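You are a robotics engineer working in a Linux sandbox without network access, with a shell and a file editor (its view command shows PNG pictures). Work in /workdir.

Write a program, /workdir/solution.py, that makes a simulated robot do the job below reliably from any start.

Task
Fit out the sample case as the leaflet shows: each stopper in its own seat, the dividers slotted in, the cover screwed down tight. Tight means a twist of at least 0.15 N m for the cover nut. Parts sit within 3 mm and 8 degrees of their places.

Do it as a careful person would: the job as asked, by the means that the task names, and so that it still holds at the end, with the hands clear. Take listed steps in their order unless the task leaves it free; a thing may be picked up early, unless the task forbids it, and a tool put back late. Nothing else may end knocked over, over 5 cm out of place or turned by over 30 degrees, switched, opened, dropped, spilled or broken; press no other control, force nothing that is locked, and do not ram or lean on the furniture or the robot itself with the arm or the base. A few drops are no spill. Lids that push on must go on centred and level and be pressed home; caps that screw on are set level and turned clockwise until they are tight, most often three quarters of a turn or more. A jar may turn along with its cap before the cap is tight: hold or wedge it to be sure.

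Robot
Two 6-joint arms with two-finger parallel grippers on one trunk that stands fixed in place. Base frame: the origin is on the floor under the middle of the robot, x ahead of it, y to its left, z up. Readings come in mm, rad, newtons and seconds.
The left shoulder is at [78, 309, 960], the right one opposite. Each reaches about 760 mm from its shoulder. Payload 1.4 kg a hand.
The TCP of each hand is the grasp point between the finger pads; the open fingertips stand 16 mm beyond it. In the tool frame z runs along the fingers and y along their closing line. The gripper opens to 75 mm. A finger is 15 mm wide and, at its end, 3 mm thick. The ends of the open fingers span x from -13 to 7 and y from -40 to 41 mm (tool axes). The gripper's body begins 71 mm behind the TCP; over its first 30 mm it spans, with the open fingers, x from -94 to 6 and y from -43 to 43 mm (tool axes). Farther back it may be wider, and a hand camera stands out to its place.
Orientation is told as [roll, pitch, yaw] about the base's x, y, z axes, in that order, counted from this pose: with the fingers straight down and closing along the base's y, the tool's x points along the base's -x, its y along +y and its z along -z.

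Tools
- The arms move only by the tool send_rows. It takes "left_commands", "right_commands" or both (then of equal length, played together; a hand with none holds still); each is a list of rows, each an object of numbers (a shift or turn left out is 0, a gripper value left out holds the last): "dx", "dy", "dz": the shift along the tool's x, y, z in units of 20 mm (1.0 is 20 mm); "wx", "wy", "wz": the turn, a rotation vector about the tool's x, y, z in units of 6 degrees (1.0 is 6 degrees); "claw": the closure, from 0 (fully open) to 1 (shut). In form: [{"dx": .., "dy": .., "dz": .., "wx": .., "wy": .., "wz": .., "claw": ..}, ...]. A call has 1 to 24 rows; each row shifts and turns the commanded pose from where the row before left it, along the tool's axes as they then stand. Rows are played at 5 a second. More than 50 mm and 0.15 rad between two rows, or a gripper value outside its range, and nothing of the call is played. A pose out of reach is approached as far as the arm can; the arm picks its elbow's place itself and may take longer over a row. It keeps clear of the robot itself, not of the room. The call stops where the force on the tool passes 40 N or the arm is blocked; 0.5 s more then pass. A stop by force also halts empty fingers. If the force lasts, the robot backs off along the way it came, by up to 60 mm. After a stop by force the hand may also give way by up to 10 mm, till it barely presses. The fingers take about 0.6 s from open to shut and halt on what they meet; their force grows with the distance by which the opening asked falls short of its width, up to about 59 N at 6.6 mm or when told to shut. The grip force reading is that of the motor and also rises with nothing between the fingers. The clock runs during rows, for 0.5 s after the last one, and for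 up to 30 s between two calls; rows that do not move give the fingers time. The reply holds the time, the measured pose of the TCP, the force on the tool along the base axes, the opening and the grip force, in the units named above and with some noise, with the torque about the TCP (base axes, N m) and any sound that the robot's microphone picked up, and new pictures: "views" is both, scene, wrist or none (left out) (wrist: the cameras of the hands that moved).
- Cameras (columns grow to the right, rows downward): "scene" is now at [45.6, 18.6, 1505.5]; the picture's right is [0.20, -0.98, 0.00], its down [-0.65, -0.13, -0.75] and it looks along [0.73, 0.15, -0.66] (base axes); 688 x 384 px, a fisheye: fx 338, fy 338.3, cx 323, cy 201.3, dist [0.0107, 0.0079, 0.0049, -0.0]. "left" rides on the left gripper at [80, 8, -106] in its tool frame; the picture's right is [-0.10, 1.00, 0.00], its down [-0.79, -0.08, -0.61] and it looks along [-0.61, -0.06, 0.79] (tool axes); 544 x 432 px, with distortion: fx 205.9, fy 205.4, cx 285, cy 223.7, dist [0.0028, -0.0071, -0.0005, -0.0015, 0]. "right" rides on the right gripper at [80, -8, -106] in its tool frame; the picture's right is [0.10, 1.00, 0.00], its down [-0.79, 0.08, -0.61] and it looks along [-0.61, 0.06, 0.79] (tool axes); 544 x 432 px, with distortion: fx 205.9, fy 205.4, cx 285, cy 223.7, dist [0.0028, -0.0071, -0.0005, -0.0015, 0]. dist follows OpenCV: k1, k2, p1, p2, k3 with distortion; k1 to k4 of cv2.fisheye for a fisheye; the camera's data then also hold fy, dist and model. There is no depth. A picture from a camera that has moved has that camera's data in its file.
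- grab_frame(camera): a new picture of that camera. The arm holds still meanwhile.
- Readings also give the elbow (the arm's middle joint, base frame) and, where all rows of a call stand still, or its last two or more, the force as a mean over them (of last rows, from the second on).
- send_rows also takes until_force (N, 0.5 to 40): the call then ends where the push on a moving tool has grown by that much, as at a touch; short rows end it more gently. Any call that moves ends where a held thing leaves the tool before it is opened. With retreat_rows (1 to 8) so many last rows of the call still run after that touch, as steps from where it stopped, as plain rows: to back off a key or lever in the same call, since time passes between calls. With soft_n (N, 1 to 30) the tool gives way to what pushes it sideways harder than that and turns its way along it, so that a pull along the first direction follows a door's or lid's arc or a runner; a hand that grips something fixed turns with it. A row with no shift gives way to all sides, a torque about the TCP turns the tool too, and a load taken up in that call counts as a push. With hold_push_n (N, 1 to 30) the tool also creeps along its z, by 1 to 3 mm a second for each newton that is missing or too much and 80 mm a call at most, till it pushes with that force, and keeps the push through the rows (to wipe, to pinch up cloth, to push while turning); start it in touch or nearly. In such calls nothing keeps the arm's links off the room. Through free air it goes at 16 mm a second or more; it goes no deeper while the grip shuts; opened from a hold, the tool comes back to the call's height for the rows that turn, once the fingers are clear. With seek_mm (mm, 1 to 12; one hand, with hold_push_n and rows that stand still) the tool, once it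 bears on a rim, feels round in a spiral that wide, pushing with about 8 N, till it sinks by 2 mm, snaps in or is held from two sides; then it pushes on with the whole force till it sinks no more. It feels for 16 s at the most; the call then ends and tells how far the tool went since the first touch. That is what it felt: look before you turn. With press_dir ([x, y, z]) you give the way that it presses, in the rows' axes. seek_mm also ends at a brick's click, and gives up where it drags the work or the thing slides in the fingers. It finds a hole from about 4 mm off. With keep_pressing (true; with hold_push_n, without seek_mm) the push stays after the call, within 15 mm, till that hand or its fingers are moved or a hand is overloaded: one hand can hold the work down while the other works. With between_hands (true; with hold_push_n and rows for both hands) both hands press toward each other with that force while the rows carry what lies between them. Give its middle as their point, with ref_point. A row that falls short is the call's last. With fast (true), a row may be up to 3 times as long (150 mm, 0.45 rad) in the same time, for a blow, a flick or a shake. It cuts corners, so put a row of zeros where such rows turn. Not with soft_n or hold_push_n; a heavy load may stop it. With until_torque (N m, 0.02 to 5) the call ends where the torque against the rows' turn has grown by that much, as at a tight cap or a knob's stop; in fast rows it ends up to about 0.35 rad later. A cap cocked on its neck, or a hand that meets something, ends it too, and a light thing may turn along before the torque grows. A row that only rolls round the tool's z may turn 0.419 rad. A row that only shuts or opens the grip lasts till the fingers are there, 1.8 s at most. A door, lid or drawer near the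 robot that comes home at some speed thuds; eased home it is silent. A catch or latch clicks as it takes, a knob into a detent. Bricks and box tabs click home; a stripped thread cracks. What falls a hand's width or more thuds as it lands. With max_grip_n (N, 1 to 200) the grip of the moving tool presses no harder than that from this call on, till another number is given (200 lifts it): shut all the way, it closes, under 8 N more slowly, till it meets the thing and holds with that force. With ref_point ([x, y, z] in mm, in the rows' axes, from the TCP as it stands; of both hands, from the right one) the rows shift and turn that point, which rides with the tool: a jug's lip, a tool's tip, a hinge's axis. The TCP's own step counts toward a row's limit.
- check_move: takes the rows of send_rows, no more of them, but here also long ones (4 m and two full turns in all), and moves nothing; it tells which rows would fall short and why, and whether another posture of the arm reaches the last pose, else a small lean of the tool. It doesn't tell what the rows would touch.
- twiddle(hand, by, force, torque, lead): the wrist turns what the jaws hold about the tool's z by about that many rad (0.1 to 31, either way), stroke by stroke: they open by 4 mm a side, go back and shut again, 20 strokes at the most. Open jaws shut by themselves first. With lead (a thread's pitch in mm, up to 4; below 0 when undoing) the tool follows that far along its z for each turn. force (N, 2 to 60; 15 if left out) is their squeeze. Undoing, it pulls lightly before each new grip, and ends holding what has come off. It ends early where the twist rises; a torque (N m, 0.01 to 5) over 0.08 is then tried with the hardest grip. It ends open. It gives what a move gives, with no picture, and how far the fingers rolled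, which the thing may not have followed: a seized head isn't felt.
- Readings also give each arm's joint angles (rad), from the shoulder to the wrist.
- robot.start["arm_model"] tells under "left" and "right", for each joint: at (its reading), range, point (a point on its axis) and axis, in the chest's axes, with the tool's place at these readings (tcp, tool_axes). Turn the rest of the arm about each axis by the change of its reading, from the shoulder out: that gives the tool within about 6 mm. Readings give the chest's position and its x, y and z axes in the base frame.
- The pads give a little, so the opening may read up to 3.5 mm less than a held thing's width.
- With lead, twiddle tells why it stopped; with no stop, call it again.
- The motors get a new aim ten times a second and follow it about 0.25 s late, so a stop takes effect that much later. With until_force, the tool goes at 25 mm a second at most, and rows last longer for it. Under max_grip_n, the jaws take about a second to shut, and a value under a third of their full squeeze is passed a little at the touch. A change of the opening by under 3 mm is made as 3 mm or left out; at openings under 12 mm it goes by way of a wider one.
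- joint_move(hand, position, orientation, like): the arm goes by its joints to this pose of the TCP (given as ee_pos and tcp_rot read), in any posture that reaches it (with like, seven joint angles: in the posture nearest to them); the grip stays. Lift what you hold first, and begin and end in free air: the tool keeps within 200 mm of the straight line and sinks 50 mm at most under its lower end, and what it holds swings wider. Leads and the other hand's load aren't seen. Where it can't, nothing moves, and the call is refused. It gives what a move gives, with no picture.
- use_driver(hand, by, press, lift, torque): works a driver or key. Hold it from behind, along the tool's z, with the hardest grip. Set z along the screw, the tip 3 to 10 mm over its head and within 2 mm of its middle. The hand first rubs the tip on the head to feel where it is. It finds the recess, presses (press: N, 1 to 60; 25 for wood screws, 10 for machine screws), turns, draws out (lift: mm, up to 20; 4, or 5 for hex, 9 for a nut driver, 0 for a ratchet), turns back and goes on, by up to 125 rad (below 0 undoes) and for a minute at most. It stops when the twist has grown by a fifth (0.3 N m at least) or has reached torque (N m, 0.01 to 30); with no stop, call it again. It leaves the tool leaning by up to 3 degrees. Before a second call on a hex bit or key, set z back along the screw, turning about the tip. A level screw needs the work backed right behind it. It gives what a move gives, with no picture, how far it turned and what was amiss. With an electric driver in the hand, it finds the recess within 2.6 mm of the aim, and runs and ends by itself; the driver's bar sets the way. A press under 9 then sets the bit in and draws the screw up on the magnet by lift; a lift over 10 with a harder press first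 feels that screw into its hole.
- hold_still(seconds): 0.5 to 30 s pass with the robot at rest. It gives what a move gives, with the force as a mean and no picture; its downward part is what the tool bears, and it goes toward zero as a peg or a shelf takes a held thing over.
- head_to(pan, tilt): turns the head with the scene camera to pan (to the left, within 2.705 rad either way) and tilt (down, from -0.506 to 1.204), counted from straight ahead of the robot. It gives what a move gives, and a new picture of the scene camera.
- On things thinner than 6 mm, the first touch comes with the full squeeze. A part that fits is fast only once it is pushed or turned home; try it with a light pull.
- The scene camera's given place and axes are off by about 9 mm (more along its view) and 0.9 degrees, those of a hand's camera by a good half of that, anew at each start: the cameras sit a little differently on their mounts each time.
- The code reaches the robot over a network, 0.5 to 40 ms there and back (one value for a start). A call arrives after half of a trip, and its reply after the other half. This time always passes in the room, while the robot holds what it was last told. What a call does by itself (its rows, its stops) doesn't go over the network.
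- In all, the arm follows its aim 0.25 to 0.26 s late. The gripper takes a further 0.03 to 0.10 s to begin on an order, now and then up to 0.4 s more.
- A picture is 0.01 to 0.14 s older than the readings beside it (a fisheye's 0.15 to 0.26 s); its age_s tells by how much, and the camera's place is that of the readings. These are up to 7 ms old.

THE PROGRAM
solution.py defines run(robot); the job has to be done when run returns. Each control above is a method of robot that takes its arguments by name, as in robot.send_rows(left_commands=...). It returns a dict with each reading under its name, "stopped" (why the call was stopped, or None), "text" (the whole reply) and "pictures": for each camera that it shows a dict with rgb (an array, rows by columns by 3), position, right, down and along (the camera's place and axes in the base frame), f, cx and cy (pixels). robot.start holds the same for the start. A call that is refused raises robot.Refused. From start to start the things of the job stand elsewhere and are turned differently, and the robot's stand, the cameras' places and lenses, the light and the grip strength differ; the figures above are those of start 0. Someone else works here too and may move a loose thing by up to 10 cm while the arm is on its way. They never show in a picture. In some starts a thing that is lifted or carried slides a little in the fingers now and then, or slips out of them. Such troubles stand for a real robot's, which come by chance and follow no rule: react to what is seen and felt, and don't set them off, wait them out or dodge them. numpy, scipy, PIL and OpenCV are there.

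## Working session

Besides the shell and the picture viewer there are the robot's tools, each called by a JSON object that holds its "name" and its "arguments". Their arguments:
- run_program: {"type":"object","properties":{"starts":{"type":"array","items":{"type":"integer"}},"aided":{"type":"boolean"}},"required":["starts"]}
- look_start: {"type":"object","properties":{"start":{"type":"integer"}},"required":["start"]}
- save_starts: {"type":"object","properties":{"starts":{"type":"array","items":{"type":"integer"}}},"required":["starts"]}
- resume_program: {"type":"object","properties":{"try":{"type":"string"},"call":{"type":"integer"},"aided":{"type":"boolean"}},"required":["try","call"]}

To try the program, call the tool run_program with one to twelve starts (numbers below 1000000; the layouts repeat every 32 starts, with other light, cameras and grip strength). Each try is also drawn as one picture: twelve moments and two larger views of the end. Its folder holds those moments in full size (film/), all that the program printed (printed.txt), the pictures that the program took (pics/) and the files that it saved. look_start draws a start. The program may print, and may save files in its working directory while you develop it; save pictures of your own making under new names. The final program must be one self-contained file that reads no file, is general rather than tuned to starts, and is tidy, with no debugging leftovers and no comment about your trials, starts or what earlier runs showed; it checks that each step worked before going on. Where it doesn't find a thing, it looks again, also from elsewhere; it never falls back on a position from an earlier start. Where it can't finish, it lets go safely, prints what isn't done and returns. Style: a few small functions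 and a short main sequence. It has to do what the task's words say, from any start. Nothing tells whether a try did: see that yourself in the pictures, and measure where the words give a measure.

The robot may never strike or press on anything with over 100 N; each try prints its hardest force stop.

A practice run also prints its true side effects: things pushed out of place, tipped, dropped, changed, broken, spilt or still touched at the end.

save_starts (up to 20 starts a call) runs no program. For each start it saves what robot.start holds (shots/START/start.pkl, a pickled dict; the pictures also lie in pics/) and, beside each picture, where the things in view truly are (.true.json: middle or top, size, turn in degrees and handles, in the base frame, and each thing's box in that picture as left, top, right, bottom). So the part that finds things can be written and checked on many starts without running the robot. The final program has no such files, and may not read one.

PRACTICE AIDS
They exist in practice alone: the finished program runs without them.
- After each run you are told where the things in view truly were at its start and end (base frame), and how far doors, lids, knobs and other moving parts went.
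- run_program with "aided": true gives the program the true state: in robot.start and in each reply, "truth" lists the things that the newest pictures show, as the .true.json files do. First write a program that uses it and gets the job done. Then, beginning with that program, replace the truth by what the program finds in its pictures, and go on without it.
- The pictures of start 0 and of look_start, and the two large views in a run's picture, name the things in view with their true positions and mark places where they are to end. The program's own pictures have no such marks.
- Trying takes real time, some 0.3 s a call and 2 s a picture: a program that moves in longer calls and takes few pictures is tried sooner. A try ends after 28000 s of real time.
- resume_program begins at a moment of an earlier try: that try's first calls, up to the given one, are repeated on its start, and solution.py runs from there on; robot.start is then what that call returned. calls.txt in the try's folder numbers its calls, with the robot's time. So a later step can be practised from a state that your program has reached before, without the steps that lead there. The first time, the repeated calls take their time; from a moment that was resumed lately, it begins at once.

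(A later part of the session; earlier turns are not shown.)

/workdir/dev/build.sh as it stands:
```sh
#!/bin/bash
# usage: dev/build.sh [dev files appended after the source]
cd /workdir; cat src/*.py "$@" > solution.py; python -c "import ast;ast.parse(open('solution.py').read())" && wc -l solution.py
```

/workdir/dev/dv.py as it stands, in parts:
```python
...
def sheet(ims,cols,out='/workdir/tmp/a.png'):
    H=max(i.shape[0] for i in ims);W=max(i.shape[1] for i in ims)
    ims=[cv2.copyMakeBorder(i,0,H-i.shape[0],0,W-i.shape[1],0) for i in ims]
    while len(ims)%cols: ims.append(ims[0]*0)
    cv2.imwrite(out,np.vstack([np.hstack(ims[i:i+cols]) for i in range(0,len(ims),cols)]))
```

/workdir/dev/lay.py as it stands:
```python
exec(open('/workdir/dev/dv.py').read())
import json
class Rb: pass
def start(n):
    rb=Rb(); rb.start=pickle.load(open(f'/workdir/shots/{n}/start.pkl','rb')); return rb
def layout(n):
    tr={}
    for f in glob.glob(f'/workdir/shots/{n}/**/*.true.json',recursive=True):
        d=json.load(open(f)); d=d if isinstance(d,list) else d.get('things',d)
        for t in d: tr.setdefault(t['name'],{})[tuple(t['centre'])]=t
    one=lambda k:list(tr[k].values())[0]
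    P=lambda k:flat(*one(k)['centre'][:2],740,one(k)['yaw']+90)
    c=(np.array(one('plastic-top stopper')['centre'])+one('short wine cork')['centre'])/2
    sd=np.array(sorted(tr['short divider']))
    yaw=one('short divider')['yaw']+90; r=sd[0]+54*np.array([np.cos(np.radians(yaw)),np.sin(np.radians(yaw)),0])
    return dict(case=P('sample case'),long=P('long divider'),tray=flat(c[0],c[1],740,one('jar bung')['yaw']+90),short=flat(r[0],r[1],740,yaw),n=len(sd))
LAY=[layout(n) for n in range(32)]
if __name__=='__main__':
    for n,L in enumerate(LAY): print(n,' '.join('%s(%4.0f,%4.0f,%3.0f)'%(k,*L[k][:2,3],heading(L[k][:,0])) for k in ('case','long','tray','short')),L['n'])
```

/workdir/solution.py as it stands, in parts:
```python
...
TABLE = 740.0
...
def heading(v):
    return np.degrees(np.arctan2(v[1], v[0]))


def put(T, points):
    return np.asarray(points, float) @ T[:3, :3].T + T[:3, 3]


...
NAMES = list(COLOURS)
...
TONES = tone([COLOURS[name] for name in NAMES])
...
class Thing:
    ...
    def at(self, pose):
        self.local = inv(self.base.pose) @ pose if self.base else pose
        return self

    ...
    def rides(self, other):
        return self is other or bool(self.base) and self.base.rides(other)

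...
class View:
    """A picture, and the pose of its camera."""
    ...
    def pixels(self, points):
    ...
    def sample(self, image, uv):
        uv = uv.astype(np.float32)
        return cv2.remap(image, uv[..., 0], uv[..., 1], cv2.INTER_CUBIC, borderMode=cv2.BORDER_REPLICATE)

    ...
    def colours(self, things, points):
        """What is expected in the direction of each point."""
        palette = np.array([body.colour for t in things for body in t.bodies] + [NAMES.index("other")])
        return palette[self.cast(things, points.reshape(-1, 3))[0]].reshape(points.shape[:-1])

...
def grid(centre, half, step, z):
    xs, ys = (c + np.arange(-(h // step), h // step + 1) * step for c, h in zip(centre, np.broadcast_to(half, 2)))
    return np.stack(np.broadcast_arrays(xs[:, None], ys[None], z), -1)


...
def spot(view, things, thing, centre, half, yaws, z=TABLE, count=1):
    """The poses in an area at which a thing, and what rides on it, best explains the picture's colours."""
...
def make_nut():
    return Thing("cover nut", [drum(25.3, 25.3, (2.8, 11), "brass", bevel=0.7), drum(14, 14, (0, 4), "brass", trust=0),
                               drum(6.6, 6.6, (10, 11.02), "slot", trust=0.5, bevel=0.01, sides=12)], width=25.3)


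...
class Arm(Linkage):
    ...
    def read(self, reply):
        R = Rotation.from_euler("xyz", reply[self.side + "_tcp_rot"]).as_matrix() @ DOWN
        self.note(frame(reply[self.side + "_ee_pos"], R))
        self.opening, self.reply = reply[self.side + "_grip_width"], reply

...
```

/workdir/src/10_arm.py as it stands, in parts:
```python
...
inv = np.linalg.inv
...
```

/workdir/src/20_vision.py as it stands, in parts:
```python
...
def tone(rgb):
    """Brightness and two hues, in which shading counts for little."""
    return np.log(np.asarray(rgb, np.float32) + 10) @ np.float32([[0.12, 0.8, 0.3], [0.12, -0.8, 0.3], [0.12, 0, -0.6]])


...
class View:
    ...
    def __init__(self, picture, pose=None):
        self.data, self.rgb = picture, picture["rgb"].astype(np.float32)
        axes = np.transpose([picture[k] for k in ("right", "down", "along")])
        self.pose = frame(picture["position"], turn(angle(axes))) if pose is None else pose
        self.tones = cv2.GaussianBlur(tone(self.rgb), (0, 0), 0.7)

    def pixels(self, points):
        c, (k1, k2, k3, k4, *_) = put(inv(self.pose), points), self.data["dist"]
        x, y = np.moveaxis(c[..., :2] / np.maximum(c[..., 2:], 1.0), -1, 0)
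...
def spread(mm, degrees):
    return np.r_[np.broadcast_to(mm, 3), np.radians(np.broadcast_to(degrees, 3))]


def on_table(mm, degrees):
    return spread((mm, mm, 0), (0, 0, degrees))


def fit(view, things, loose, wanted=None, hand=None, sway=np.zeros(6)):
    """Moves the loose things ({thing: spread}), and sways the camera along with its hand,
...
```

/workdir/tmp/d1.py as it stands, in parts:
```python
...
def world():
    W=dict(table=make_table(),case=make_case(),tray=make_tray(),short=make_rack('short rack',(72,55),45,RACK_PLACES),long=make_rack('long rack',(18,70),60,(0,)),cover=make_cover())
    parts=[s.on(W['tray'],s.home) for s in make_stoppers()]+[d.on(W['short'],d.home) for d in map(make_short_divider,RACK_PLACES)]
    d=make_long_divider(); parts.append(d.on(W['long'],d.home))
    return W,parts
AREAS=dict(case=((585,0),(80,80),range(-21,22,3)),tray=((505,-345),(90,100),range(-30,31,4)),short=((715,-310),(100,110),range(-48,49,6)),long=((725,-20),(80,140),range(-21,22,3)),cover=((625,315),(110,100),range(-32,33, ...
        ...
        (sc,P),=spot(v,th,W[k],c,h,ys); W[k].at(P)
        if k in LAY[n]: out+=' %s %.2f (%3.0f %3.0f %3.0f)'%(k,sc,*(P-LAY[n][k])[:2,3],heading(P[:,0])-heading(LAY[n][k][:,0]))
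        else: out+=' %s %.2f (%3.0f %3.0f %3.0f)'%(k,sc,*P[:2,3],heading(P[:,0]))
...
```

{"name": "run_program", "arguments": {"starts": [1,3,6,7,11,14,18,19,22,23,27,30]}}

```text
start 1: the program ran to its end; ended at 23 s after 14 calls; force stops 0; side effects: none; picture: runs/011_start1/film.png
truly, at the start (base frame, mm): sample case middle [584.0, -11.0, 770.0], turned -97.0 degrees; long wine cork middle [466.0, -424.0, 760.0], turned -80.0 degrees; natural wine cork middle [440.0, -273.0, 760.0], turned -80.0 degrees; fat sparkling cork middle [475.0, -474.0, 763.0], turned -80.0 degrees; dark granule cork middle [448.0, -324.0, 759.0], turned -80.0 degrees; short wine cork middle [457.0, -374.0, 759.0], turned -80.0 degrees; plastic-top stopper middle [528.0, -361.0, 764.0], turned -80.0 degrees; wood-top stopper middle [546.0, -462.0, 765.0], turned -80.0 degrees; jar bung middle [510.0, -261.0, 760.0], turned -80.0 degrees; metal-top stopper middle [519.0, -311.0, 764.0], turned -80.0 degrees; tapered flask cork middle [537.0, -412.0, 764.0], turned -80.0 degrees; long divider middle [739.0, 5.0, 766.0], turned -88.0 degrees; short divider middle [653.0, -319.0, 766.0], turned -66.0 degrees; short divider middle [686.0, -305.0, 766.0], turned -66.0 degrees; short divider middle [719.0, -290.0, 766.0], turned -66.0 degrees; short divider middle [751.0, -275.0, 766.0], turned -66.0 degrees
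truly, at the end (base frame, mm): sample case middle [584.0, -11.0, 770.0], turned -97.0 degrees; long wine cork middle [466.0, -424.0, 760.0], turned -80.0 degrees; natural wine cork middle [440.0, -273.0, 760.0], turned -80.0 degrees; fat sparkling cork middle [475.0, -474.0, 763.0], turned -80.0 degrees; dark granule cork middle [448.0, -324.0, 759.0], turned -80.0 degrees; short wine cork middle [457.0, -374.0, 759.0], turned -80.0 degrees; plastic-top stopper middle [528.0, -361.0, 764.0], turned -80.0 degrees; wood-top stopper middle [546.0, -462.0, 765.0], turned -80.0 degrees; jar bung middle [510.0, -261.0, 760.0], turned -80.0 degrees; metal-top stopper middle [519.0, -311.0, 764.0], turned -80.0 degrees; tapered flask cork middle [537.0, -412.0, 764.0], turned -80.0 degrees; long divider middle [739.0, 5.0, 766.0], turned -88.0 degrees; short divider middle [653.0, -319.0, 766.0], turned -66.0 degrees; short divider middle [686.0, -305.0, 766.0], turned -66.0 degrees; short divider middle [719.0, -290.0, 766.0], turned -66.0 degrees; short divider middle [751.0, -275.0, 766.0], turned -66.0 degrees
40.0 23.4

start 3: the program ran to its end; ended at 23 s after 14 calls; force stops 0; side effects: none; picture: runs/011_start3/film.png
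truly, at the start (base frame, mm): sample case middle [594.0, 18.0, 770.0], turned -89.0 degrees; long wine cork middle [464.0, -385.0, 760.0], turned -99.0 degrees; natural wine cork middle [489.0, -234.0, 760.0], turned -99.0 degrees; fat sparkling cork middle [456.0, -436.0, 763.0], turned -99.0 degrees; dark granule cork middle [481.0, -285.0, 759.0], turned -99.0 degrees; short wine cork middle [472.0, -335.0, 759.0], turned -99.0 degrees; plastic-top stopper middle [543.0, -347.0, 764.0], turned -99.0 degrees; wood-top stopper middle [527.0, -447.0, 765.0], turned -99.0 degrees; jar bung middle [560.0, -246.0, 760.0], turned -99.0 degrees; metal-top stopper middle [552.0, -296.0, 764.0], turned -99.0 degrees; tapered flask cork middle [535.0, -397.0, 764.0], turned -99.0 degrees; long divider middle [746.0, -13.0, 766.0], turned -84.0 degrees; short divider middle [659.0, -354.0, 766.0], turned -56.0 degrees; short divider middle [689.0, -333.0, 766.0], turned -56.0 degrees; short divider middle [719.0, -313.0, 766.0], turned -56.0 degrees; short divider middle [748.0, -293.0, 766.0], turned -56.0 degrees
truly, at the end (base frame, mm): sample case middle [594.0, 18.0, 770.0], turned -89.0 degrees; long wine cork middle [464.0, -385.0, 760.0], turned -99.0 degrees; natural wine cork middle [489.0, -234.0, 760.0], turned -99.0 degrees; fat sparkling cork middle [456.0, -436.0, 763.0], turned -99.0 degrees; dark granule cork middle [481.0, -285.0, 759.0], turned -99.0 degrees; short wine cork middle [472.0, -335.0, 759.0], turned -99.0 degrees; plastic-top stopper middle [543.0, -347.0, 764.0], turned -99.0 degrees; wood-top stopper middle [527.0, -447.0, 765.0], turned -99.0 degrees; jar bung middle [560.0, -246.0, 760.0], turned -99.0 degrees; metal-top stopper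 middle [552.0, -296.0, 764.0], turned -99.0 degrees; tapered flask cork middle [535.0, -397.0, 764.0], turned -99.0 degrees; long divider middle [746.0, -13.0, 766.0], turned -84.0 degrees; short divider middle [659.0, -354.0, 766.0], turned -56.0 degrees; short divider middle [689.0, -333.0, 766.0], turned -56.0 degrees; short divider middle [719.0, -313.0, 766.0], turned -56.0 degrees; short divider middle [748.0, -293.0, 766.0], turned -56.0 degrees
40.0 23.1

start 6: the program ran to its end; ended at 24 s after 14 calls; force stops 0; side effects: none; picture: runs/011_start6/film.png
truly, at the start (base frame, mm): sample case middle [585.0, 3.0, 770.0], turned -90.0 degrees; long wine cork middle [471.0, -421.0, 760.0], turned -91.0 degrees; natural wine cork middle [474.0, -268.0, 760.0], turned -91.0 degrees; fat sparkling cork middle [470.0, -472.0, 763.0], turned -91.0 degrees; dark granule cork middle [473.0, -319.0, 759.0], turned -91.0 degrees; short wine cork middle [472.0, -370.0, 759.0], turned -91.0 degrees; plastic-top stopper middle [544.0, -372.0, 764.0], turned -91.0 degrees; wood-top stopper middle [542.0, -474.0, 765.0], turned -91.0 degrees; jar bung middle [546.0, -270.0, 760.0], turned -91.0 degrees; metal-top stopper middle [545.0, -321.0, 764.0], turned -91.0 degrees; tapered flask cork middle [543.0, -423.0, 764.0], turned -91.0 degrees; long divider middle [722.0, -48.0, 766.0], turned -95.0 degrees; short divider middle [628.0, -289.0, 766.0], turned -102.0 degrees; short divider middle [663.0, -296.0, 766.0], turned -102.0 degrees; short divider middle [698.0, -304.0, 766.0], turned -102.0 degrees; short divider middle [733.0, -311.0, 766.0], turned -102.0 degrees
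truly, at the end (base frame, mm): sample case middle [585.0, 3.0, 770.0], turned -90.0 degrees; long wine cork middle [471.0, -421.0, 760.0], turned -91.0 degrees; natural wine cork middle [474.0, -268.0, 760.0], turned -91.0 degrees; fat sparkling cork middle [470.0, -472.0, 763.0], turned -91.0 degrees; dark granule cork middle [473.0, -319.0, 759.0], turned -91.0 degrees; short wine cork middle [472.0, -370.0, 759.0], turned -91.0 degrees; plastic-top stopper middle [544.0, -372.0, 764.0], turned -91.0 degrees; wood-top stopper middle [542.0, -474.0, 765.0], turned -91.0 degrees; jar bung middle [546.0, -270.0, 760.0], turned -91.0 degrees; metal-top stopper middle [545.0, -321.0, 764.0], turned -91.0 degrees; tapered flask cork middle [543.0, -423.0, 764.0], turned -91.0 degrees; long divider middle [722.0, -48.0, 766.0], turned -95.0 degrees; short divider middle [628.0, -289.0, 766.0], turned -102.0 degrees; short divider middle [663.0, -296.0, 766.0], turned -102.0 degrees; short divider middle [698.0, -304.0, 766.0], turned -102.0 degrees; short divider middle [733.0, -311.0, 766.0], turned -102.0 degrees
40.1 23.9

start 7: the program ran to its end; ended at 24 s after 14 calls; force stops 0; side effects: none; picture: runs/011_start7/film.png
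truly, at the start (base frame, mm): sample case middle [566.0, 14.0, 770.0], turned -93.0 degrees; long wine cork middle [477.0, -414.0, 760.0], turned -99.0 degrees; natural wine cork middle [501.0, -263.0, 760.0], turned -99.0 degrees; fat sparkling cork middle [470.0, -465.0, 763.0], turned -99.0 degrees; dark granule cork middle [493.0, -313.0, 759.0], turned -99.0 degrees; short wine cork middle [485.0, -364.0, 759.0], turned -99.0 degrees; plastic-top stopper middle [556.0, -375.0, 764.0], turned -99.0 degrees; wood-top stopper middle [541.0, -476.0, 765.0], turned -99.0 degrees; jar bung middle [572.0, -274.0, 760.0], turned -99.0 degrees; metal-top stopper middle [564.0, -324.0, 764.0], turned -99.0 degrees; tapered flask cork middle [549.0, -425.0, 764.0], turned -99.0 degrees; long divider middle [723.0, 39.0, 766.0], turned -96.0 degrees; short divider middle [709.0, -335.0, 766.0], turned -72.0 degrees; short divider middle [743.0, -324.0, 766.0], turned -72.0 degrees; short divider middle [778.0, -313.0, 766.0], turned -72.0 degrees; short divider middle [812.0, -301.0, 766.0], turned -72.0 degrees
truly, at the end (base frame, mm): sample case middle [566.0, 14.0, 770.0], turned -93.0 degrees; long wine cork middle [477.0, -414.0, 760.0], turned -99.0 degrees; natural wine cork middle [501.0, -263.0, 760.0], turned -99.0 degrees; fat sparkling cork middle [470.0, -465.0, 763.0], turned -99.0 degrees; dark granule cork middle [493.0, -313.0, 759.0], turned -99.0 degrees; short wine cork middle [485.0, -364.0, 759.0], turned -99.0 degrees; plastic-top stopper middle [556.0, -375.0, 764.0], turned -99.0 degrees; wood-top stopper middle [541.0, -476.0, 765.0], turned -99.0 degrees; jar bung middle [572.0, -274.0, 760.0], turned -99.0 degrees; metal-top stopper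 middle [564.0, -324.0, 764.0], turned -99.0 degrees; tapered flask cork middle [549.0, -425.0, 764.0], turned -99.0 degrees; long divider middle [723.0, 39.0, 766.0], turned -96.0 degrees; short divider middle [709.0, -335.0, 766.0], turned -72.0 degrees; short divider middle [743.0, -324.0, 766.0], turned -72.0 degrees; short divider middle [778.0, -313.0, 766.0], turned -72.0 degrees; short divider middle [812.0, -301.0, 766.0], turned -72.0 degrees
40.0 23.6

start 11: the program ran to its end; ended at 24 s after 14 calls; force stops 0; side effects: none; picture: runs/011_start11/film.png
truly, at the start (base frame, mm): sample case middle [597.0, -14.0, 770.0], turned -92.0 degrees; long wine cork middle [463.0, -380.0, 760.0], turned -94.0 degrees; natural wine cork middle [473.0, -227.0, 760.0], turned -94.0 degrees; fat sparkling cork middle [460.0, -431.0, 763.0], turned -94.0 degrees; dark granule cork middle [470.0, -278.0, 759.0], turned -94.0 degrees; short wine cork middle [467.0, -329.0, 759.0], turned -94.0 degrees; plastic-top stopper middle [539.0, -333.0, 764.0], turned -94.0 degrees; wood-top stopper middle [532.0, -435.0, 765.0], turned -94.0 degrees; jar bung middle [545.0, -232.0, 760.0], turned -94.0 degrees; metal-top stopper middle [542.0, -283.0, 764.0], turned -94.0 degrees; tapered flask cork middle [535.0, -384.0, 764.0], turned -94.0 degrees; long divider middle [740.0, 32.0, 766.0], turned -88.0 degrees; short divider middle [638.0, -309.0, 766.0], turned -116.0 degrees; short divider middle [670.0, -325.0, 766.0], turned -116.0 degrees; short divider middle [702.0, -341.0, 766.0], turned -116.0 degrees; short divider middle [735.0, -356.0, 766.0], turned -116.0 degrees
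truly, at the end (base frame, mm): sample case middle [597.0, -14.0, 770.0], turned -92.0 degrees; long wine cork middle [463.0, -380.0, 760.0], turned -94.0 degrees; natural wine cork middle [473.0, -227.0, 760.0], turned -94.0 degrees; fat sparkling cork middle [460.0, -431.0, 763.0], turned -94.0 degrees; dark granule cork middle [470.0, -278.0, 759.0], turned -94.0 degrees; short wine cork middle [467.0, -329.0, 759.0], turned -94.0 degrees; plastic-top stopper middle [539.0, -333.0, 764.0], turned -94.0 degrees; wood-top stopper middle [532.0, -435.0, 765.0], turned -94.0 degrees; jar bung middle [545.0, -232.0, 760.0], turned -94.0 degrees; metal-top stopper middle [542.0, -283.0, 764.0], turned -94.0 degrees; tapered flask cork middle [535.0, -384.0, 764.0], turned -94.0 degrees; long divider middle [740.0, 32.0, 766.0], turned -88.0 degrees; short divider middle [638.0, -309.0, 766.0], turned -116.0 degrees; short divider middle [670.0, -325.0, 766.0], turned -116.0 degrees; short divider middle [702.0, -341.0, 766.0], turned -116.0 degrees; short divider middle [735.0, -356.0, 766.0], turned -116.0 degrees
40.0 24.0

start 14: the program ran to its end; ended at 24 s after 14 calls; force stops 0; side effects: none; picture: runs/011_start14/film.png
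truly, at the start (base frame, mm): sample case middle [602.0, -10.0, 770.0], turned -93.0 degrees; long wine cork middle [491.0, -425.0, 760.0], turned -90.0 degrees; natural wine cork middle [491.0, -272.0, 760.0], turned -90.0 degrees; fat sparkling cork middle [491.0, -476.0, 763.0], turned -90.0 degrees; dark granule cork middle [491.0, -323.0, 759.0], turned -90.0 degrees; short wine cork middle [491.0, -374.0, 759.0], turned -90.0 degrees; plastic-top stopper middle [563.0, -374.0, 764.0], turned -90.0 degrees; wood-top stopper middle [563.0, -476.0, 765.0], turned -90.0 degrees; jar bung middle [563.0, -272.0, 760.0], turned -90.0 degrees; metal-top stopper middle [563.0, -323.0, 764.0], turned -90.0 degrees; tapered flask cork middle [563.0, -425.0, 764.0], turned -90.0 degrees; long divider middle [743.0, 12.0, 766.0], turned -86.0 degrees; short divider middle [652.0, -310.0, 766.0], turned -64.0 degrees; short divider middle [685.0, -294.0, 766.0], turned -64.0 degrees; short divider middle [717.0, -279.0, 766.0], turned -64.0 degrees; short divider middle [749.0, -263.0, 766.0], turned -64.0 degrees
truly, at the end (base frame, mm): sample case middle [602.0, -10.0, 770.0], turned -93.0 degrees; long wine cork middle [491.0, -425.0, 760.0], turned -90.0 degrees; natural wine cork middle [491.0, -272.0, 760.0], turned -90.0 degrees; fat sparkling cork middle [491.0, -476.0, 763.0], turned -90.0 degrees; dark granule cork middle [491.0, -323.0, 759.0], turned -90.0 degrees; short wine cork middle [491.0, -374.0, 759.0], turned -90.0 degrees; plastic-top stopper middle [563.0, -374.0, 764.0], turned -90.0 degrees; wood-top stopper middle [563.0, -476.0, 765.0], turned -90.0 degrees; jar bung middle [563.0, -272.0, 760.0], turned -90.0 degrees; metal-top stopper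 middle [563.0, -323.0, 764.0], turned -90.0 degrees; tapered flask cork middle [563.0, -425.0, 764.0], turned -90.0 degrees; long divider middle [743.0, 12.0, 766.0], turned -86.0 degrees; short divider middle [652.0, -310.0, 766.0], turned -64.0 degrees; short divider middle [685.0, -294.0, 766.0], turned -64.0 degrees; short divider middle [717.0, -279.0, 766.0], turned -64.0 degrees; short divider middle [749.0, -263.0, 766.0], turned -64.0 degrees
40.0 23.7

start 18: the program ran to its end; ended at 24 s after 14 calls; force stops 0; side effects: none; picture: runs/011_start18/film.png
truly, at the start (base frame, mm): sample case middle [569.0, 4.0, 770.0], turned -90.0 degrees; long wine cork middle [454.0, -372.0, 760.0], turned -93.0 degrees; natural wine cork middle [463.0, -220.0, 760.0], turned -93.0 degrees; fat sparkling cork middle [451.0, -423.0, 763.0], turned -93.0 degrees; dark granule cork middle [460.0, -271.0, 759.0], turned -93.0 degrees; short wine cork middle [457.0, -322.0, 759.0], turned -93.0 degrees; plastic-top stopper middle [529.0, -326.0, 764.0], turned -93.0 degrees; wood-top stopper middle [523.0, -428.0, 765.0], turned -93.0 degrees; jar bung middle [535.0, -224.0, 760.0], turned -93.0 degrees; metal-top stopper middle [532.0, -275.0, 764.0], turned -93.0 degrees; tapered flask cork middle [526.0, -377.0, 764.0], turned -93.0 degrees; long divider middle [683.0, 7.0, 766.0], turned -90.0 degrees; short divider middle [671.0, -339.0, 766.0], turned -71.0 degrees; short divider middle [705.0, -328.0, 766.0], turned -71.0 degrees; short divider middle [739.0, -316.0, 766.0], turned -71.0 degrees; short divider middle [773.0, -305.0, 766.0], turned -71.0 degrees
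truly, at the end (base frame, mm): sample case middle [569.0, 4.0, 770.0], turned -90.0 degrees; long wine cork middle [454.0, -372.0, 760.0], turned -93.0 degrees; natural wine cork middle [463.0, -220.0, 760.0], turned -93.0 degrees; fat sparkling cork middle [451.0, -423.0, 763.0], turned -93.0 degrees; dark granule cork middle [460.0, -271.0, 759.0], turned -93.0 degrees; short wine cork middle [457.0, -322.0, 759.0], turned -93.0 degrees; plastic-top stopper middle [529.0, -326.0, 764.0], turned -93.0 degrees; wood-top stopper middle [523.0, -428.0, 765.0], turned -93.0 degrees; jar bung middle [535.0, -224.0, 760.0], turned -93.0 degrees; metal-top stopper middle [532.0, -275.0, 764.0], turned -93.0 degrees; tapered flask cork middle [526.0, -377.0, 764.0], turned -93.0 degrees; long divider middle [683.0, 7.0, 766.0], turned -90.0 degrees; short divider middle [671.0, -339.0, 766.0], turned -71.0 degrees; short divider middle [705.0, -328.0, 766.0], turned -71.0 degrees; short divider middle [739.0, -316.0, 766.0], turned -71.0 degrees; short divider middle [773.0, -305.0, 766.0], turned -71.0 degrees
40.0 23.7

start 19: the program ran to its end; ended at 23 s after 14 calls; force stops 0; side effects: none; picture: runs/011_start19/film.png
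truly, at the start (base frame, mm): sample case middle [577.0, 6.0, 770.0], turned -89.0 degrees; long wine cork middle [445.0, -394.0, 760.0], turned -88.0 degrees; natural wine cork middle [440.0, -242.0, 760.0], turned -88.0 degrees; fat sparkling cork middle [447.0, -445.0, 763.0], turned -88.0 degrees; dark granule cork middle [442.0, -292.0, 759.0], turned -88.0 degrees; short wine cork middle [444.0, -343.0, 759.0], turned -88.0 degrees; plastic-top stopper middle [515.0, -341.0, 764.0], turned -88.0 degrees; wood-top stopper middle [519.0, -443.0, 765.0], turned -88.0 degrees; jar bung middle [512.0, -239.0, 760.0], turned -88.0 degrees; metal-top stopper middle [514.0, -290.0, 764.0], turned -88.0 degrees; tapered flask cork middle [517.0, -392.0, 764.0], turned -88.0 degrees; long divider middle [755.0, -12.0, 766.0], turned -93.0 degrees; short divider middle [649.0, -337.0, 766.0], turned -103.0 degrees; short divider middle [684.0, -345.0, 766.0], turned -103.0 degrees; short divider middle [720.0, -353.0, 766.0], turned -103.0 degrees; short divider middle [755.0, -361.0, 766.0], turned -103.0 degrees
truly, at the end (base frame, mm): sample case middle [577.0, 6.0, 770.0], turned -89.0 degrees; long wine cork middle [445.0, -394.0, 760.0], turned -88.0 degrees; natural wine cork middle [440.0, -242.0, 760.0], turned -88.0 degrees; fat sparkling cork middle [447.0, -445.0, 763.0], turned -88.0 degrees; dark granule cork middle [442.0, -292.0, 759.0], turned -88.0 degrees; short wine cork middle [444.0, -343.0, 759.0], turned -88.0 degrees; plastic-top stopper middle [515.0, -341.0, 764.0], turned -88.0 degrees; wood-top stopper middle [519.0, -443.0, 765.0], turned -88.0 degrees; jar bung middle [512.0, -239.0, 760.0], turned -88.0 degrees; metal-top stopper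 middle [514.0, -290.0, 764.0], turned -88.0 degrees; tapered flask cork middle [517.0, -392.0, 764.0], turned -88.0 degrees; long divider middle [755.0, -12.0, 766.0], turned -93.0 degrees; short divider middle [649.0, -337.0, 766.0], turned -103.0 degrees; short divider middle [684.0, -345.0, 766.0], turned -103.0 degrees; short divider middle [720.0, -353.0, 766.0], turned -103.0 degrees; short divider middle [755.0, -361.0, 766.0], turned -103.0 degrees
40.0 23.1

start 22: the program ran to its end; ended at 24 s after 14 calls; force stops 0; side effects: none; picture: runs/011_start22/film.png
truly, at the start (base frame, mm): sample case middle [583.0, -5.0, 770.0], turned -97.0 degrees; long wine cork middle [454.0, -376.0, 760.0], turned -100.0 degrees; natural wine cork middle [479.0, -225.0, 760.0], turned -100.0 degrees; fat sparkling cork middle [445.0, -426.0, 763.0], turned -100.0 degrees; dark granule cork middle [471.0, -275.0, 759.0], turned -100.0 degrees; short wine cork middle [462.0, -326.0, 759.0], turned -100.0 degrees; plastic-top stopper middle [533.0, -338.0, 764.0], turned -100.0 degrees; wood-top stopper middle [516.0, -438.0, 765.0], turned -100.0 degrees; jar bung middle [550.0, -237.0, 760.0], turned -100.0 degrees; metal-top stopper middle [542.0, -287.0, 764.0], turned -100.0 degrees; tapered flask cork middle [525.0, -388.0, 764.0], turned -100.0 degrees; long divider middle [750.0, -28.0, 766.0], turned -100.0 degrees; short divider middle [641.0, -278.0, 766.0], turned -105.0 degrees; short divider middle [676.0, -287.0, 766.0], turned -105.0 degrees; short divider middle [710.0, -297.0, 766.0], turned -105.0 degrees; short divider middle [745.0, -306.0, 766.0], turned -105.0 degrees
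truly, at the end (base frame, mm): sample case middle [583.0, -5.0, 770.0], turned -97.0 degrees; long wine cork middle [454.0, -376.0, 760.0], turned -100.0 degrees; natural wine cork middle [479.0, -225.0, 760.0], turned -100.0 degrees; fat sparkling cork middle [445.0, -426.0, 763.0], turned -100.0 degrees; dark granule cork middle [471.0, -275.0, 759.0], turned -100.0 degrees; short wine cork middle [462.0, -326.0, 759.0], turned -100.0 degrees; plastic-top stopper middle [533.0, -338.0, 764.0], turned -100.0 degrees; wood-top stopper middle [516.0, -438.0, 765.0], turned -100.0 degrees; jar bung middle [550.0, -237.0, 760.0], turned -100.0 degrees; metal-top stopper middle [542.0, -287.0, 764.0], turned -100.0 degrees; tapered flask cork middle [525.0, -388.0, 764.0], turned -100.0 degrees; long divider middle [750.0, -28.0, 766.0], turned -100.0 degrees; short divider middle [641.0, -278.0, 766.0], turned -105.0 degrees; short divider middle [676.0, -287.0, 766.0], turned -105.0 degrees; short divider middle [710.0, -297.0, 766.0], turned -105.0 degrees; short divider middle [745.0, -306.0, 766.0], turned -105.0 degrees
40.0 24.1

start 23: the program ran to its end; ended at 23 s after 14 calls; force stops 0; side effects: none; picture: runs/011_start23/film.png
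truly, at the start (base frame, mm): sample case middle [567.0, 3.0, 770.0], turned -92.0 degrees; long wine cork middle [509.0, -399.0, 760.0], turned -70.0 degrees; natural wine cork middle [456.0, -256.0, 760.0], turned -70.0 degrees; fat sparkling cork middle [527.0, -447.0, 763.0], turned -70.0 degrees; dark granule cork middle [474.0, -303.0, 759.0], turned -70.0 degrees; short wine cork middle [491.0, -351.0, 759.0], turned -70.0 degrees; plastic-top stopper middle [559.0, -327.0, 764.0], turned -70.0 degrees; wood-top stopper middle [594.0, -422.0, 765.0], turned -70.0 degrees; jar bung middle [524.0, -231.0, 760.0], turned -70.0 degrees; metal-top stopper middle [541.0, -279.0, 764.0], turned -70.0 degrees; tapered flask cork middle [577.0, -374.0, 764.0], turned -70.0 degrees; long divider middle [726.0, -68.0, 766.0], turned -81.0 degrees; short divider middle [699.0, -364.0, 766.0], turned -54.0 degrees; short divider middle [728.0, -343.0, 766.0], turned -54.0 degrees; short divider middle [757.0, -322.0, 766.0], turned -54.0 degrees; short divider middle [786.0, -300.0, 766.0], turned -54.0 degrees
truly, at the end (base frame, mm): sample case middle [567.0, 3.0, 770.0], turned -92.0 degrees; long wine cork middle [509.0, -399.0, 760.0], turned -70.0 degrees; natural wine cork middle [456.0, -256.0, 760.0], turned -70.0 degrees; fat sparkling cork middle [527.0, -447.0, 763.0], turned -70.0 degrees; dark granule cork middle [474.0, -303.0, 759.0], turned -70.0 degrees; short wine cork middle [491.0, -351.0, 759.0], turned -70.0 degrees; plastic-top stopper middle [559.0, -327.0, 764.0], turned -70.0 degrees; wood-top stopper middle [594.0, -422.0, 765.0], turned -70.0 degrees; jar bung middle [524.0, -231.0, 760.0], turned -70.0 degrees; metal-top stopper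 middle [541.0, -279.0, 764.0], turned -70.0 degrees; tapered flask cork middle [577.0, -374.0, 764.0], turned -70.0 degrees; long divider middle [726.0, -68.0, 766.0], turned -81.0 degrees; short divider middle [699.0, -364.0, 766.0], turned -54.0 degrees; short divider middle [728.0, -343.0, 766.0], turned -54.0 degrees; short divider middle [757.0, -322.0, 766.0], turned -54.0 degrees; short divider middle [786.0, -300.0, 766.0], turned -54.0 degrees
40.0 23.4

start 27: the program ran to its end; ended at 24 s after 14 calls; force stops 0; side effects: none; picture: runs/011_start27/film.png
truly, at the start (base frame, mm): sample case middle [587.0, 6.0, 770.0], turned -93.0 degrees; long wine cork middle [444.0, -374.0, 760.0], turned -86.0 degrees; natural wine cork middle [434.0, -222.0, 760.0], turned -86.0 degrees; fat sparkling cork middle [447.0, -425.0, 763.0], turned -86.0 degrees; dark granule cork middle [437.0, -273.0, 759.0], turned -86.0 degrees; short wine cork middle [440.0, -324.0, 759.0], turned -86.0 degrees; plastic-top stopper middle [512.0, -319.0, 764.0], turned -86.0 degrees; wood-top stopper middle [519.0, -421.0, 765.0], turned -86.0 degrees; jar bung middle [506.0, -217.0, 760.0], turned -86.0 degrees; metal-top stopper middle [509.0, -268.0, 764.0], turned -86.0 degrees; tapered flask cork middle [516.0, -370.0, 764.0], turned -86.0 degrees; long divider middle [721.0, -41.0, 766.0], turned -80.0 degrees; short divider middle [676.0, -289.0, 766.0], turned -88.0 degrees; short divider middle [711.0, -287.0, 766.0], turned -88.0 degrees; short divider middle [747.0, -286.0, 766.0], turned -88.0 degrees; short divider middle [783.0, -284.0, 766.0], turned -88.0 degrees
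truly, at the end (base frame, mm): sample case middle [587.0, 6.0, 770.0], turned -93.0 degrees; long wine cork middle [444.0, -374.0, 760.0], turned -86.0 degrees; natural wine cork middle [434.0, -222.0, 760.0], turned -86.0 degrees; fat sparkling cork middle [447.0, -425.0, 763.0], turned -86.0 degrees; dark granule cork middle [437.0, -273.0, 759.0], turned -86.0 degrees; short wine cork middle [440.0, -324.0, 759.0], turned -86.0 degrees; plastic-top stopper middle [512.0, -319.0, 764.0], turned -86.0 degrees; wood-top stopper middle [519.0, -421.0, 765.0], turned -86.0 degrees; jar bung middle [506.0, -217.0, 760.0], turned -86.0 degrees; metal-top stopper middle [509.0, -268.0, 764.0], turned -86.0 degrees; tapered flask cork middle [516.0, -370.0, 764.0], turned -86.0 degrees; long divider middle [721.0, -41.0, 766.0], turned -80.0 degrees; short divider middle [676.0, -289.0, 766.0], turned -88.0 degrees; short divider middle [711.0, -287.0, 766.0], turned -88.0 degrees; short divider middle [747.0, -286.0, 766.0], turned -88.0 degrees; short divider middle [783.0, -284.0, 766.0], turned -88.0 degrees
40.0 24.1

start 30: the program ran to its end; ended at 24 s after 14 calls; force stops 0; side effects: none; picture: runs/011_start30/film.png
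truly, at the start (base frame, mm): sample case middle [582.0, 1.0, 770.0], turned -95.0 degrees; long wine cork middle [458.0, -391.0, 760.0], turned -84.0 degrees; natural wine cork middle [441.0, -239.0, 760.0], turned -84.0 degrees; fat sparkling cork middle [464.0, -442.0, 763.0], turned -84.0 degrees; dark granule cork middle [447.0, -290.0, 759.0], turned -84.0 degrees; short wine cork middle [452.0, -341.0, 759.0], turned -84.0 degrees; plastic-top stopper middle [524.0, -332.0, 764.0], turned -84.0 degrees; wood-top stopper middle [535.0, -434.0, 765.0], turned -84.0 degrees; jar bung middle [512.0, -231.0, 760.0], turned -84.0 degrees; metal-top stopper middle [518.0, -282.0, 764.0], turned -84.0 degrees; tapered flask cork middle [530.0, -383.0, 764.0], turned -84.0 degrees; long divider middle [709.0, 10.0, 766.0], turned -90.0 degrees; short divider middle [626.0, -283.0, 766.0], turned -75.0 degrees; short divider middle [661.0, -274.0, 766.0], turned -75.0 degrees; short divider middle [695.0, -265.0, 766.0], turned -75.0 degrees; short divider middle [730.0, -255.0, 766.0], turned -75.0 degrees
truly, at the end (base frame, mm): sample case middle [582.0, 1.0, 770.0], turned -95.0 degrees; long wine cork middle [458.0, -391.0, 760.0], turned -84.0 degrees; natural wine cork middle [441.0, -239.0, 760.0], turned -84.0 degrees; fat sparkling cork middle [464.0, -442.0, 763.0], turned -84.0 degrees; dark granule cork middle [447.0, -290.0, 759.0], turned -84.0 degrees; short wine cork middle [452.0, -341.0, 759.0], turned -84.0 degrees; plastic-top stopper middle [524.0, -332.0, 764.0], turned -84.0 degrees; wood-top stopper middle [535.0, -434.0, 765.0], turned -84.0 degrees; jar bung middle [512.0, -231.0, 760.0], turned -84.0 degrees; metal-top stopper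 middle [518.0, -282.0, 764.0], turned -84.0 degrees; tapered flask cork middle [530.0, -383.0, 764.0], turned -84.0 degrees; long divider middle [709.0, 10.0, 766.0], turned -90.0 degrees; short divider middle [626.0, -283.0, 766.0], turned -75.0 degrees; short divider middle [661.0, -274.0, 766.0], turned -75.0 degrees; short divider middle [695.0, -265.0, 766.0], turned -75.0 degrees; short divider middle [730.0, -255.0, 766.0], turned -75.0 degrees
40.0 23.9
```

```bash
cd /workdir
sed -i "s/for f in ('10_arm','20_vision','30_models'): exec(compile(open(f'\/workdir\/src\/{f}.py').read(),f,'exec'))/for f in sorted(glob.glob('\/workdir\/src\/*.py')): exec(compile(open(f).read(),f,'exec'))/" dev/dv.py; head -5 dev/dv.py
cat > tmp/d2.py <<'E'
__name__='x'
exec(open('tmp/d1.py').read().split('if 1:')[0])
ims=[]; stats={}
for n in [1,3,6,7,11,14,18,19,22,23,27,30]:
    v=View(pickle.load(open(f'runs/011_start{n}/d.pkl','rb'))['scene']); W,parts=world(); th=[W['table']]; out=''; t=time.time()
    for k,(c,h,ys) in AREAS.items():
        th+=[x for x in [W[k]]+parts if x.rides(W[k])]
        (sc,P),=spot(v,th,W[k],c,h,ys); W[k].at(P)
        if k in LAY[n]: out+=' %s %.2f (%3.0f %3.0f %3.0f)'%(k,sc,*(P-LAY[n][k])[:2,3],heading(P[:,0])-heading(LAY[n][k][:,0]))
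        else: out+=' %s %.2f (%3.0f %3.0f %3.0f)'%(k,sc,*P[:2,3],heading(P[:,0]))
    nut=make_nut(); f=spot(v,th+[nut],nut,(450,0),(80,210),[0],count=5)
    print(n,out,' nuts',' '.join('%.2f'%s for s,P in f),'%.1fs'%(time.time()-t))
    ims.append(v.rgb[150:384,100:560,::-1].astype(np.uint8))
    G=grid((600,0),(220,560),4,TABLE); lab=v.colours(th,G); T=v.sample(v.tones,v.pixels(G)); T-=np.median(T[lab==0],0)
    for k in set(lab.ravel()): stats.setdefault(NAMES[k],[]).append(np.median(T[lab==k],0))
    P=np.array([put(P,(0,0,11)) for s,P in f[:4]]); T0=v.sample(v.tones,v.pixels(G)); stats.setdefault('nut',[]).append(np.median(v.sample(v.tones,v.pixels(P[None]+[0,7,0]))[0],0)-np.median(T0[lab==0],0))
for k,s in stats.items(): print(k,np.mean(s,0),np.std(s,0),TONES[NAMES.index(k) if k in NAMES else NAMES.index('brass')]-TONES[0])
sheet(ims,4)
E
python tmp/d2.py
```

```text
import glob,pickle,sys,time
import numpy as np
np.set_printoptions(suppress=True,precision=2,linewidth=200)
for f in sorted(glob.glob('/workdir/src/*.py')): exec(compile(open(f).read(),f,'exec'))
def draw(view,things,wanted,k=2,box=None,gamma=0.8,flip=True):
1  case 0.20 (-14  -4   1) tray 0.46 (-12 -12   0) short 0.30 (-12  -8   0) long 0.33 (-14  -5   1) cover -0.18 (575 290  32)  nuts 0.13 0.10 0.10 0.04 -0.21 0.7s
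3  case 0.10 ( 26   7  -1) tray 0.43 ( 32   6  -1) short 0.22 ( 26   9   2) long 0.29 ( 34   8   0) cover -0.28 (595 305  32)  nuts 0.09 0.07 -0.04 -0.06 -0.18 0.7s
6  case 0.10 (-15  -8   0) tray 0.40 (-13  -9  -1) short 0.22 (-16  -5   0) long 0.15 (-17  -7  -1) cover -0.29 (650 290  32)  nuts 0.10 0.08 0.07 0.02 -0.18 0.6s
7  case 0.22 (  4   1   0) tray 0.42 ( 10  -6  -1) short 0.45 ( 10  -2   0) long 0.20 (  2   1   0) cover -0.28 (575 290  32)  nuts 0.16 0.14 0.14 0.13 -0.12 0.7s
11  case 0.17 ( -7  14   2) tray 0.30 ( -3  16   2) short 0.35 ( -7  18   2) long 0.17 (-20  13  -2) cover -0.26 (580 315 -32)  nuts 0.15 0.14 0.13 0.13 -0.12 0.7s
14  case 0.20 (  8   5   0) tray 0.39 (  8  -1  -2) short 0.35 (  9   6  -2) long 0.25 ( 12   8  -1) cover -0.15 (620 310  32)  nuts 0.12 0.12 0.11 0.07 -0.30 0.8s
18  case 0.15 (  1   1   0) tray 0.32 ( -3   4   1) short 0.36 ( -2   1  -1) long 0.11 ( -3   3  -3) cover -0.09 (590 305  32)  nuts 0.13 0.13 0.12 0.10 -0.13 0.7s
19  case 0.26 ( 13  -1  -1) tray 0.43 (  6  -3   0) short 0.41 (  8  -6   1) long 0.31 ( 20   2   0) cover -0.36 (665 295 -32)  nuts 0.09 0.09 0.07 0.07 -0.14 0.7s
22  case 0.23 (-13   0   1) tray 0.45 (-12  -3   0) short 0.33 (-18   2   3) long 0.17 (-15  -2  -2) cover -0.19 (630 320  32)  nuts 0.19 0.16 0.15 0.14 -0.14 0.7s
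23  case 0.21 (  8  -3  -1) tray 0.35 ( 15  -6   2) short 0.25 ( 12  -3   0) long 0.31 (  9  -2   0) cover -0.28 (575 310  32)  nuts 0.18 0.17 0.15 0.12 -0.11 0.6s
27  case 0.20 (  8 -21   0) tray 0.34 (  9 -24  -2) short 0.48 ( 15 -23  -2) long 0.16 (  9 -24   2) cover -0.26 (595 285 -32)  nuts 0.20 0.19 0.17 0.14 -0.10 0.7s
30  case 0.10 (-12  -1   2) tray 0.40 (  2  -8   0) short 0.16 ( -3   4   3) long 0.10 ( -4   5   0) cover -0.26 (615 320  32)  nuts 0.07 0.07 0.03 0.03 -0.19 0.6s
table [-0.  0.  0.] [0. 0. 0.] [0. 0. 0.]
wood [-0.3   0.17  0.14] [0.07 0.02 0.02] [-0.33  0.36  0.21]
felt [-0.36 -0.25 -0.09] [0.01 0.01 0.01] [-0.47 -0.51 -0.13]
brass [-0.25  0.12  0.17] [0.02 0.02 0.03] [-0.21  0.2   0.58]
board [-0.28 -0.03 -0.11] [0.01 0.   0.01] [-0.36 -0.05 -0.2 ]
cork [-0.11  0.13  0.13] [0.03 0.01 0.01] [-0.09  0.19  0.19]
pale [-0.03  0.06  0.06] [0.04 0.01 0.01] [-0.04  0.1   0.11]
brown [-0.18  0.21  0.16] [0.03 0.01 0.01] [-0.25  0.32  0.28]
black [-0.35  0.07  0.06] [0.06 0.02 0.04] [-0.6  -0.02 -0.14]
ply [-0.14  0.1   0.13] [0.08 0.01 0.01] [-0.08  0.14  0.21]
steel [-0.21  0.02 -0.  ] [0.03 0.02 0.03] [-0.19 -0.01 -0.11]
glass [-0.01 -0.03 -0.03] [0.01 0.   0.  ] [-0.01 -0.04 -0.06]
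nut [-0.12  0.13  0.33] [0.05 0.01 0.02] [-0.21  0.2   0.58]
```

View /workdir/tmp/a.png

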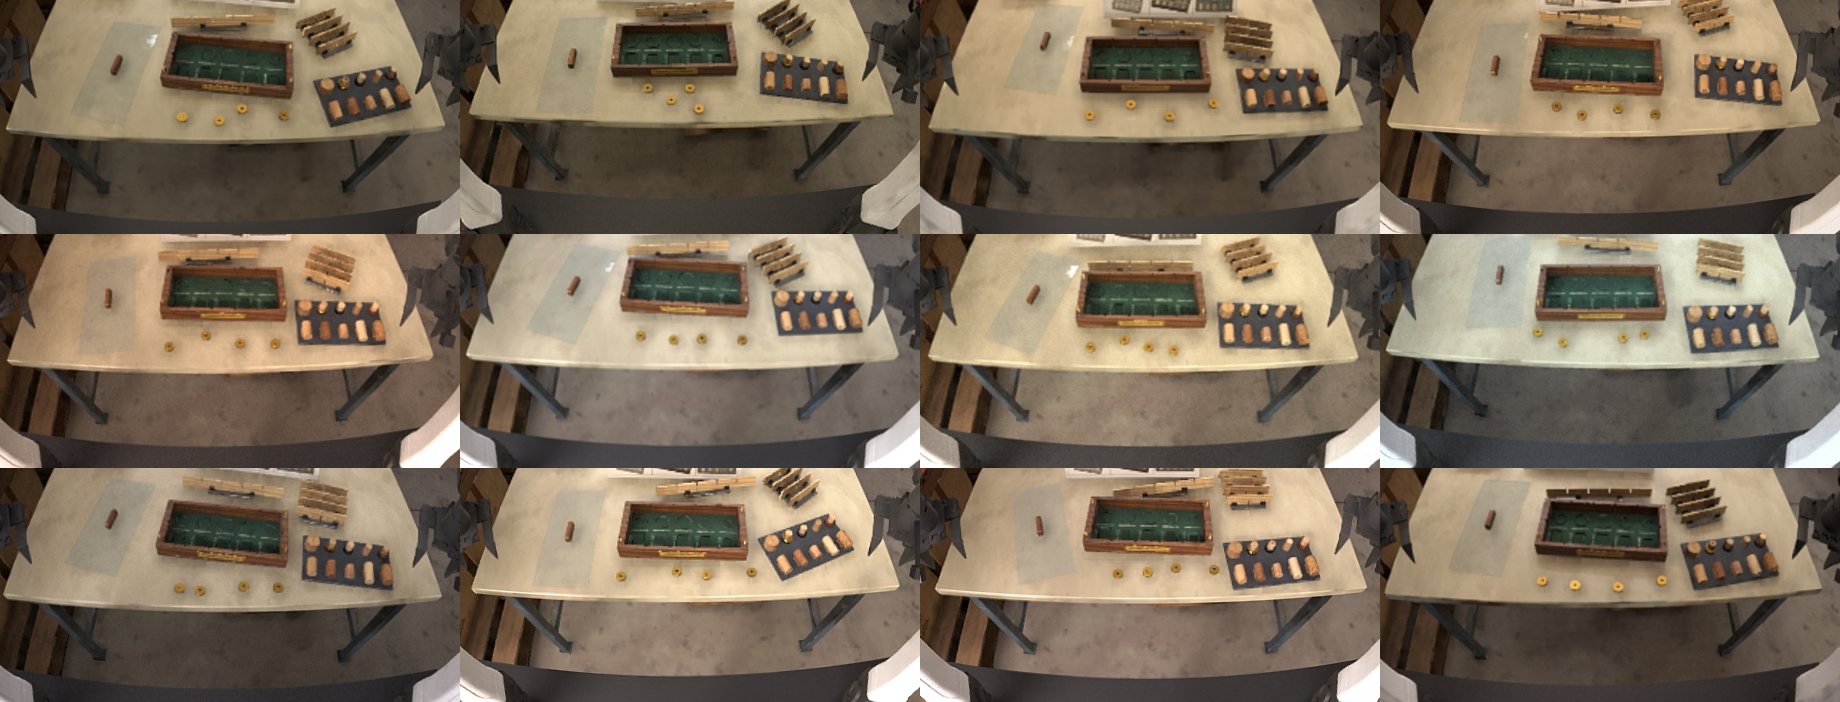

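```bash
cd /workdir; python - <<'E'
p='src/20_vision.py'; s=open(p).read()
s=s.replace('''        self.tones = cv2.GaussianBlur(tone(self.rgb), (0, 0), 0.7)
''','''        self.tones = cv2.GaussianBlur(tone(self.rgb), (0, 0), 0.7)
        if picture["model"] == "fisheye":       # the head's camera is the paler one
            self.tones *= np.float32([1.2, 1.65, 1.65])
''')
open(p,'w').write(s)
E
cat > tmp/d3.py <<'E'
__name__='x'
exec(open('tmp/d1.py').read().split('if 1:')[0])
ims=[]
for n in [1,3,6,7,11,14,18,19,22,23,27,30]:
    v=View(pickle.load(open(f'runs/011_start{n}/d.pkl','rb'))['scene']); W,parts=world(); th=[W['table'],W['case']]; out=''; t=time.time()
    c,h,ys=AREAS['case']; (sc,P),=spot(v,th,W['case'],c,h,ys)
    true=LAY[n]['case']; v.pose=true@inv(P)@v.pose; W['case'].at(true)
    fit(v,th,{},[W['case']],None,spread((8,8,8),(0.7,0.7,2)))
    out+=' case %.2f m%.2f'%(sc,W['case'].match)
    for k,(c,h,ys) in list(AREAS.items())[1:]:
        mine=[x for x in [W[k]]+parts if x.rides(W[k])]; th+=mine
        (sc,P),=spot(v,th,W[k],c,h,ys); W[k].at(P)
        fit(v,th,{W[k]:on_table(4,4)},mine); P=W[k].pose; m=sum(x.match*x.seen for x in mine)/sum(x.seen for x in mine)
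        if k in LAY[n]: out+=' %s %.2f m%.2f (%3.0f %3.0f %3.0f)'%(k,sc,m,*(P-LAY[n][k])[:2,3],heading(P[:,0])-heading(LAY[n][k][:,0]))
        else: out+=' %s %.2f m%.2f (%3.0f %3.0f %3.0f)'%(k,sc,m,*P[:2,3],heading(P[:,0]))
    nut=make_nut(); f=spot(v,th+[nut],nut,(450,0),(80,210),[0],count=5)
    print(n,out,' nuts',' '.join('%.2f'%s for s,P in f),'%.1fs'%(time.time()-t))
E
python tmp/d3.py
```

```text
1  case 0.37 m0.75 tray 0.56 m0.74 ( -2  -3  -1) short 0.35 m0.68 ( -1  -4  -1) long 0.49 m0.76 ( -1  -2   0) cover -0.04 m0.05 (590 290  33)  nuts 0.44 0.36 0.33 0.25 0.06 0.9s
3  case 0.26 m0.73 tray 0.55 m0.78 (  1   1  -0) short 0.20 m0.65 ( -0   3   0) long 0.23 m0.63 ( -1   2   0) cover -0.13 m0.02 (565 300  32)  nuts 0.36 0.30 0.21 0.18 -0.11 0.8s
6  case 0.29 m0.74 tray 0.53 m0.75 (  2  -2  -0) short 0.24 m0.69 (  1  -0   0) long 0.19 m0.72 ( -4   1  -0) cover -0.16 m0.06 (665 301  33)  nuts 0.36 0.34 0.33 0.26 -0.10 0.8s
7  case 0.38 m0.76 tray 0.56 m0.81 (  2   0   0) short 0.50 m0.59 (  2   1  -0) long 0.41 m0.71 (  0   0  -0) cover -0.16 m0.03 (575 289  32)  nuts 0.58 0.49 0.47 0.45 0.17 0.8s
11  case 0.33 m0.77 tray 0.49 m0.78 (  1  -2   0) short 0.57 m0.66 ( -1  -0   0) long 0.47 m0.73 ( -3  -1   0) cover -0.10 m0.06 (586 304 -36)  nuts 0.49 0.47 0.45 0.44 0.17 0.9s
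14  case 0.36 m0.74 tray 0.56 m0.80 (  2  -1   0) short 0.42 m0.69 (  1   1  -0) long 0.47 m0.68 ( -0   1   1) cover -0.02 m0.12 (609 299  33)  nuts 0.46 0.45 0.41 0.39 0.15 0.9s
18  case 0.33 m0.73 tray 0.52 m0.79 (  1  -0  -0) short 0.49 m0.59 ( -1   0  -1) long 0.17 m0.84 ( -5   2   0) cover 0.00 m0.10 (586 303  33)  nuts 0.44 0.43 0.42 0.42 0.16 0.9s
19  case 0.45 m0.76 tray 0.60 m0.80 ( -3   0  -0) short 0.57 m0.72 ( -2  -0   0) long 0.62 m0.75 (  1   1  -1) cover -0.24 m0.06 (646 290 -33)  nuts 0.41 0.39 0.39 0.38 0.18 0.8s
22  case 0.43 m0.83 tray 0.59 m0.82 ( -2  -1   0) short 0.56 m0.67 ( -4  -1  -1) long 0.51 m0.71 ( -2  -2   0) cover -0.01 m0.06 (640 310  35)  nuts 0.50 0.50 0.48 0.48 0.10 0.8s
23  case 0.36 m0.77 tray 0.52 m0.81 (  3  -1   1) short 0.32 m0.75 (  3   0   1) long 0.49 m0.77 (  1   1   0) cover -0.12 m0.04 (564 310  32)  nuts 0.56 0.51 0.46 0.42 0.15 0.9s
27  case 0.36 m0.76 tray 0.53 m0.80 ( -3   1  -1) short 0.58 m0.61 ( -3  -3  -1) long 0.31 m0.64 ( -2  -3   1) cover -0.09 m0.09 (589 307 -32)  nuts 0.57 0.55 0.54 0.48 0.18 0.8s
30  case 0.24 m0.72 tray 0.55 m0.75 ( -2  -2  -0) short 0.14 m0.65 ( -2  -2  -1) long 0.09 m0.75 ( -4  -0  -1) cover -0.12 m0.08 (625 309  34)  nuts 0.28 0.24 0.21 0.20 -0.16 0.9s
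```

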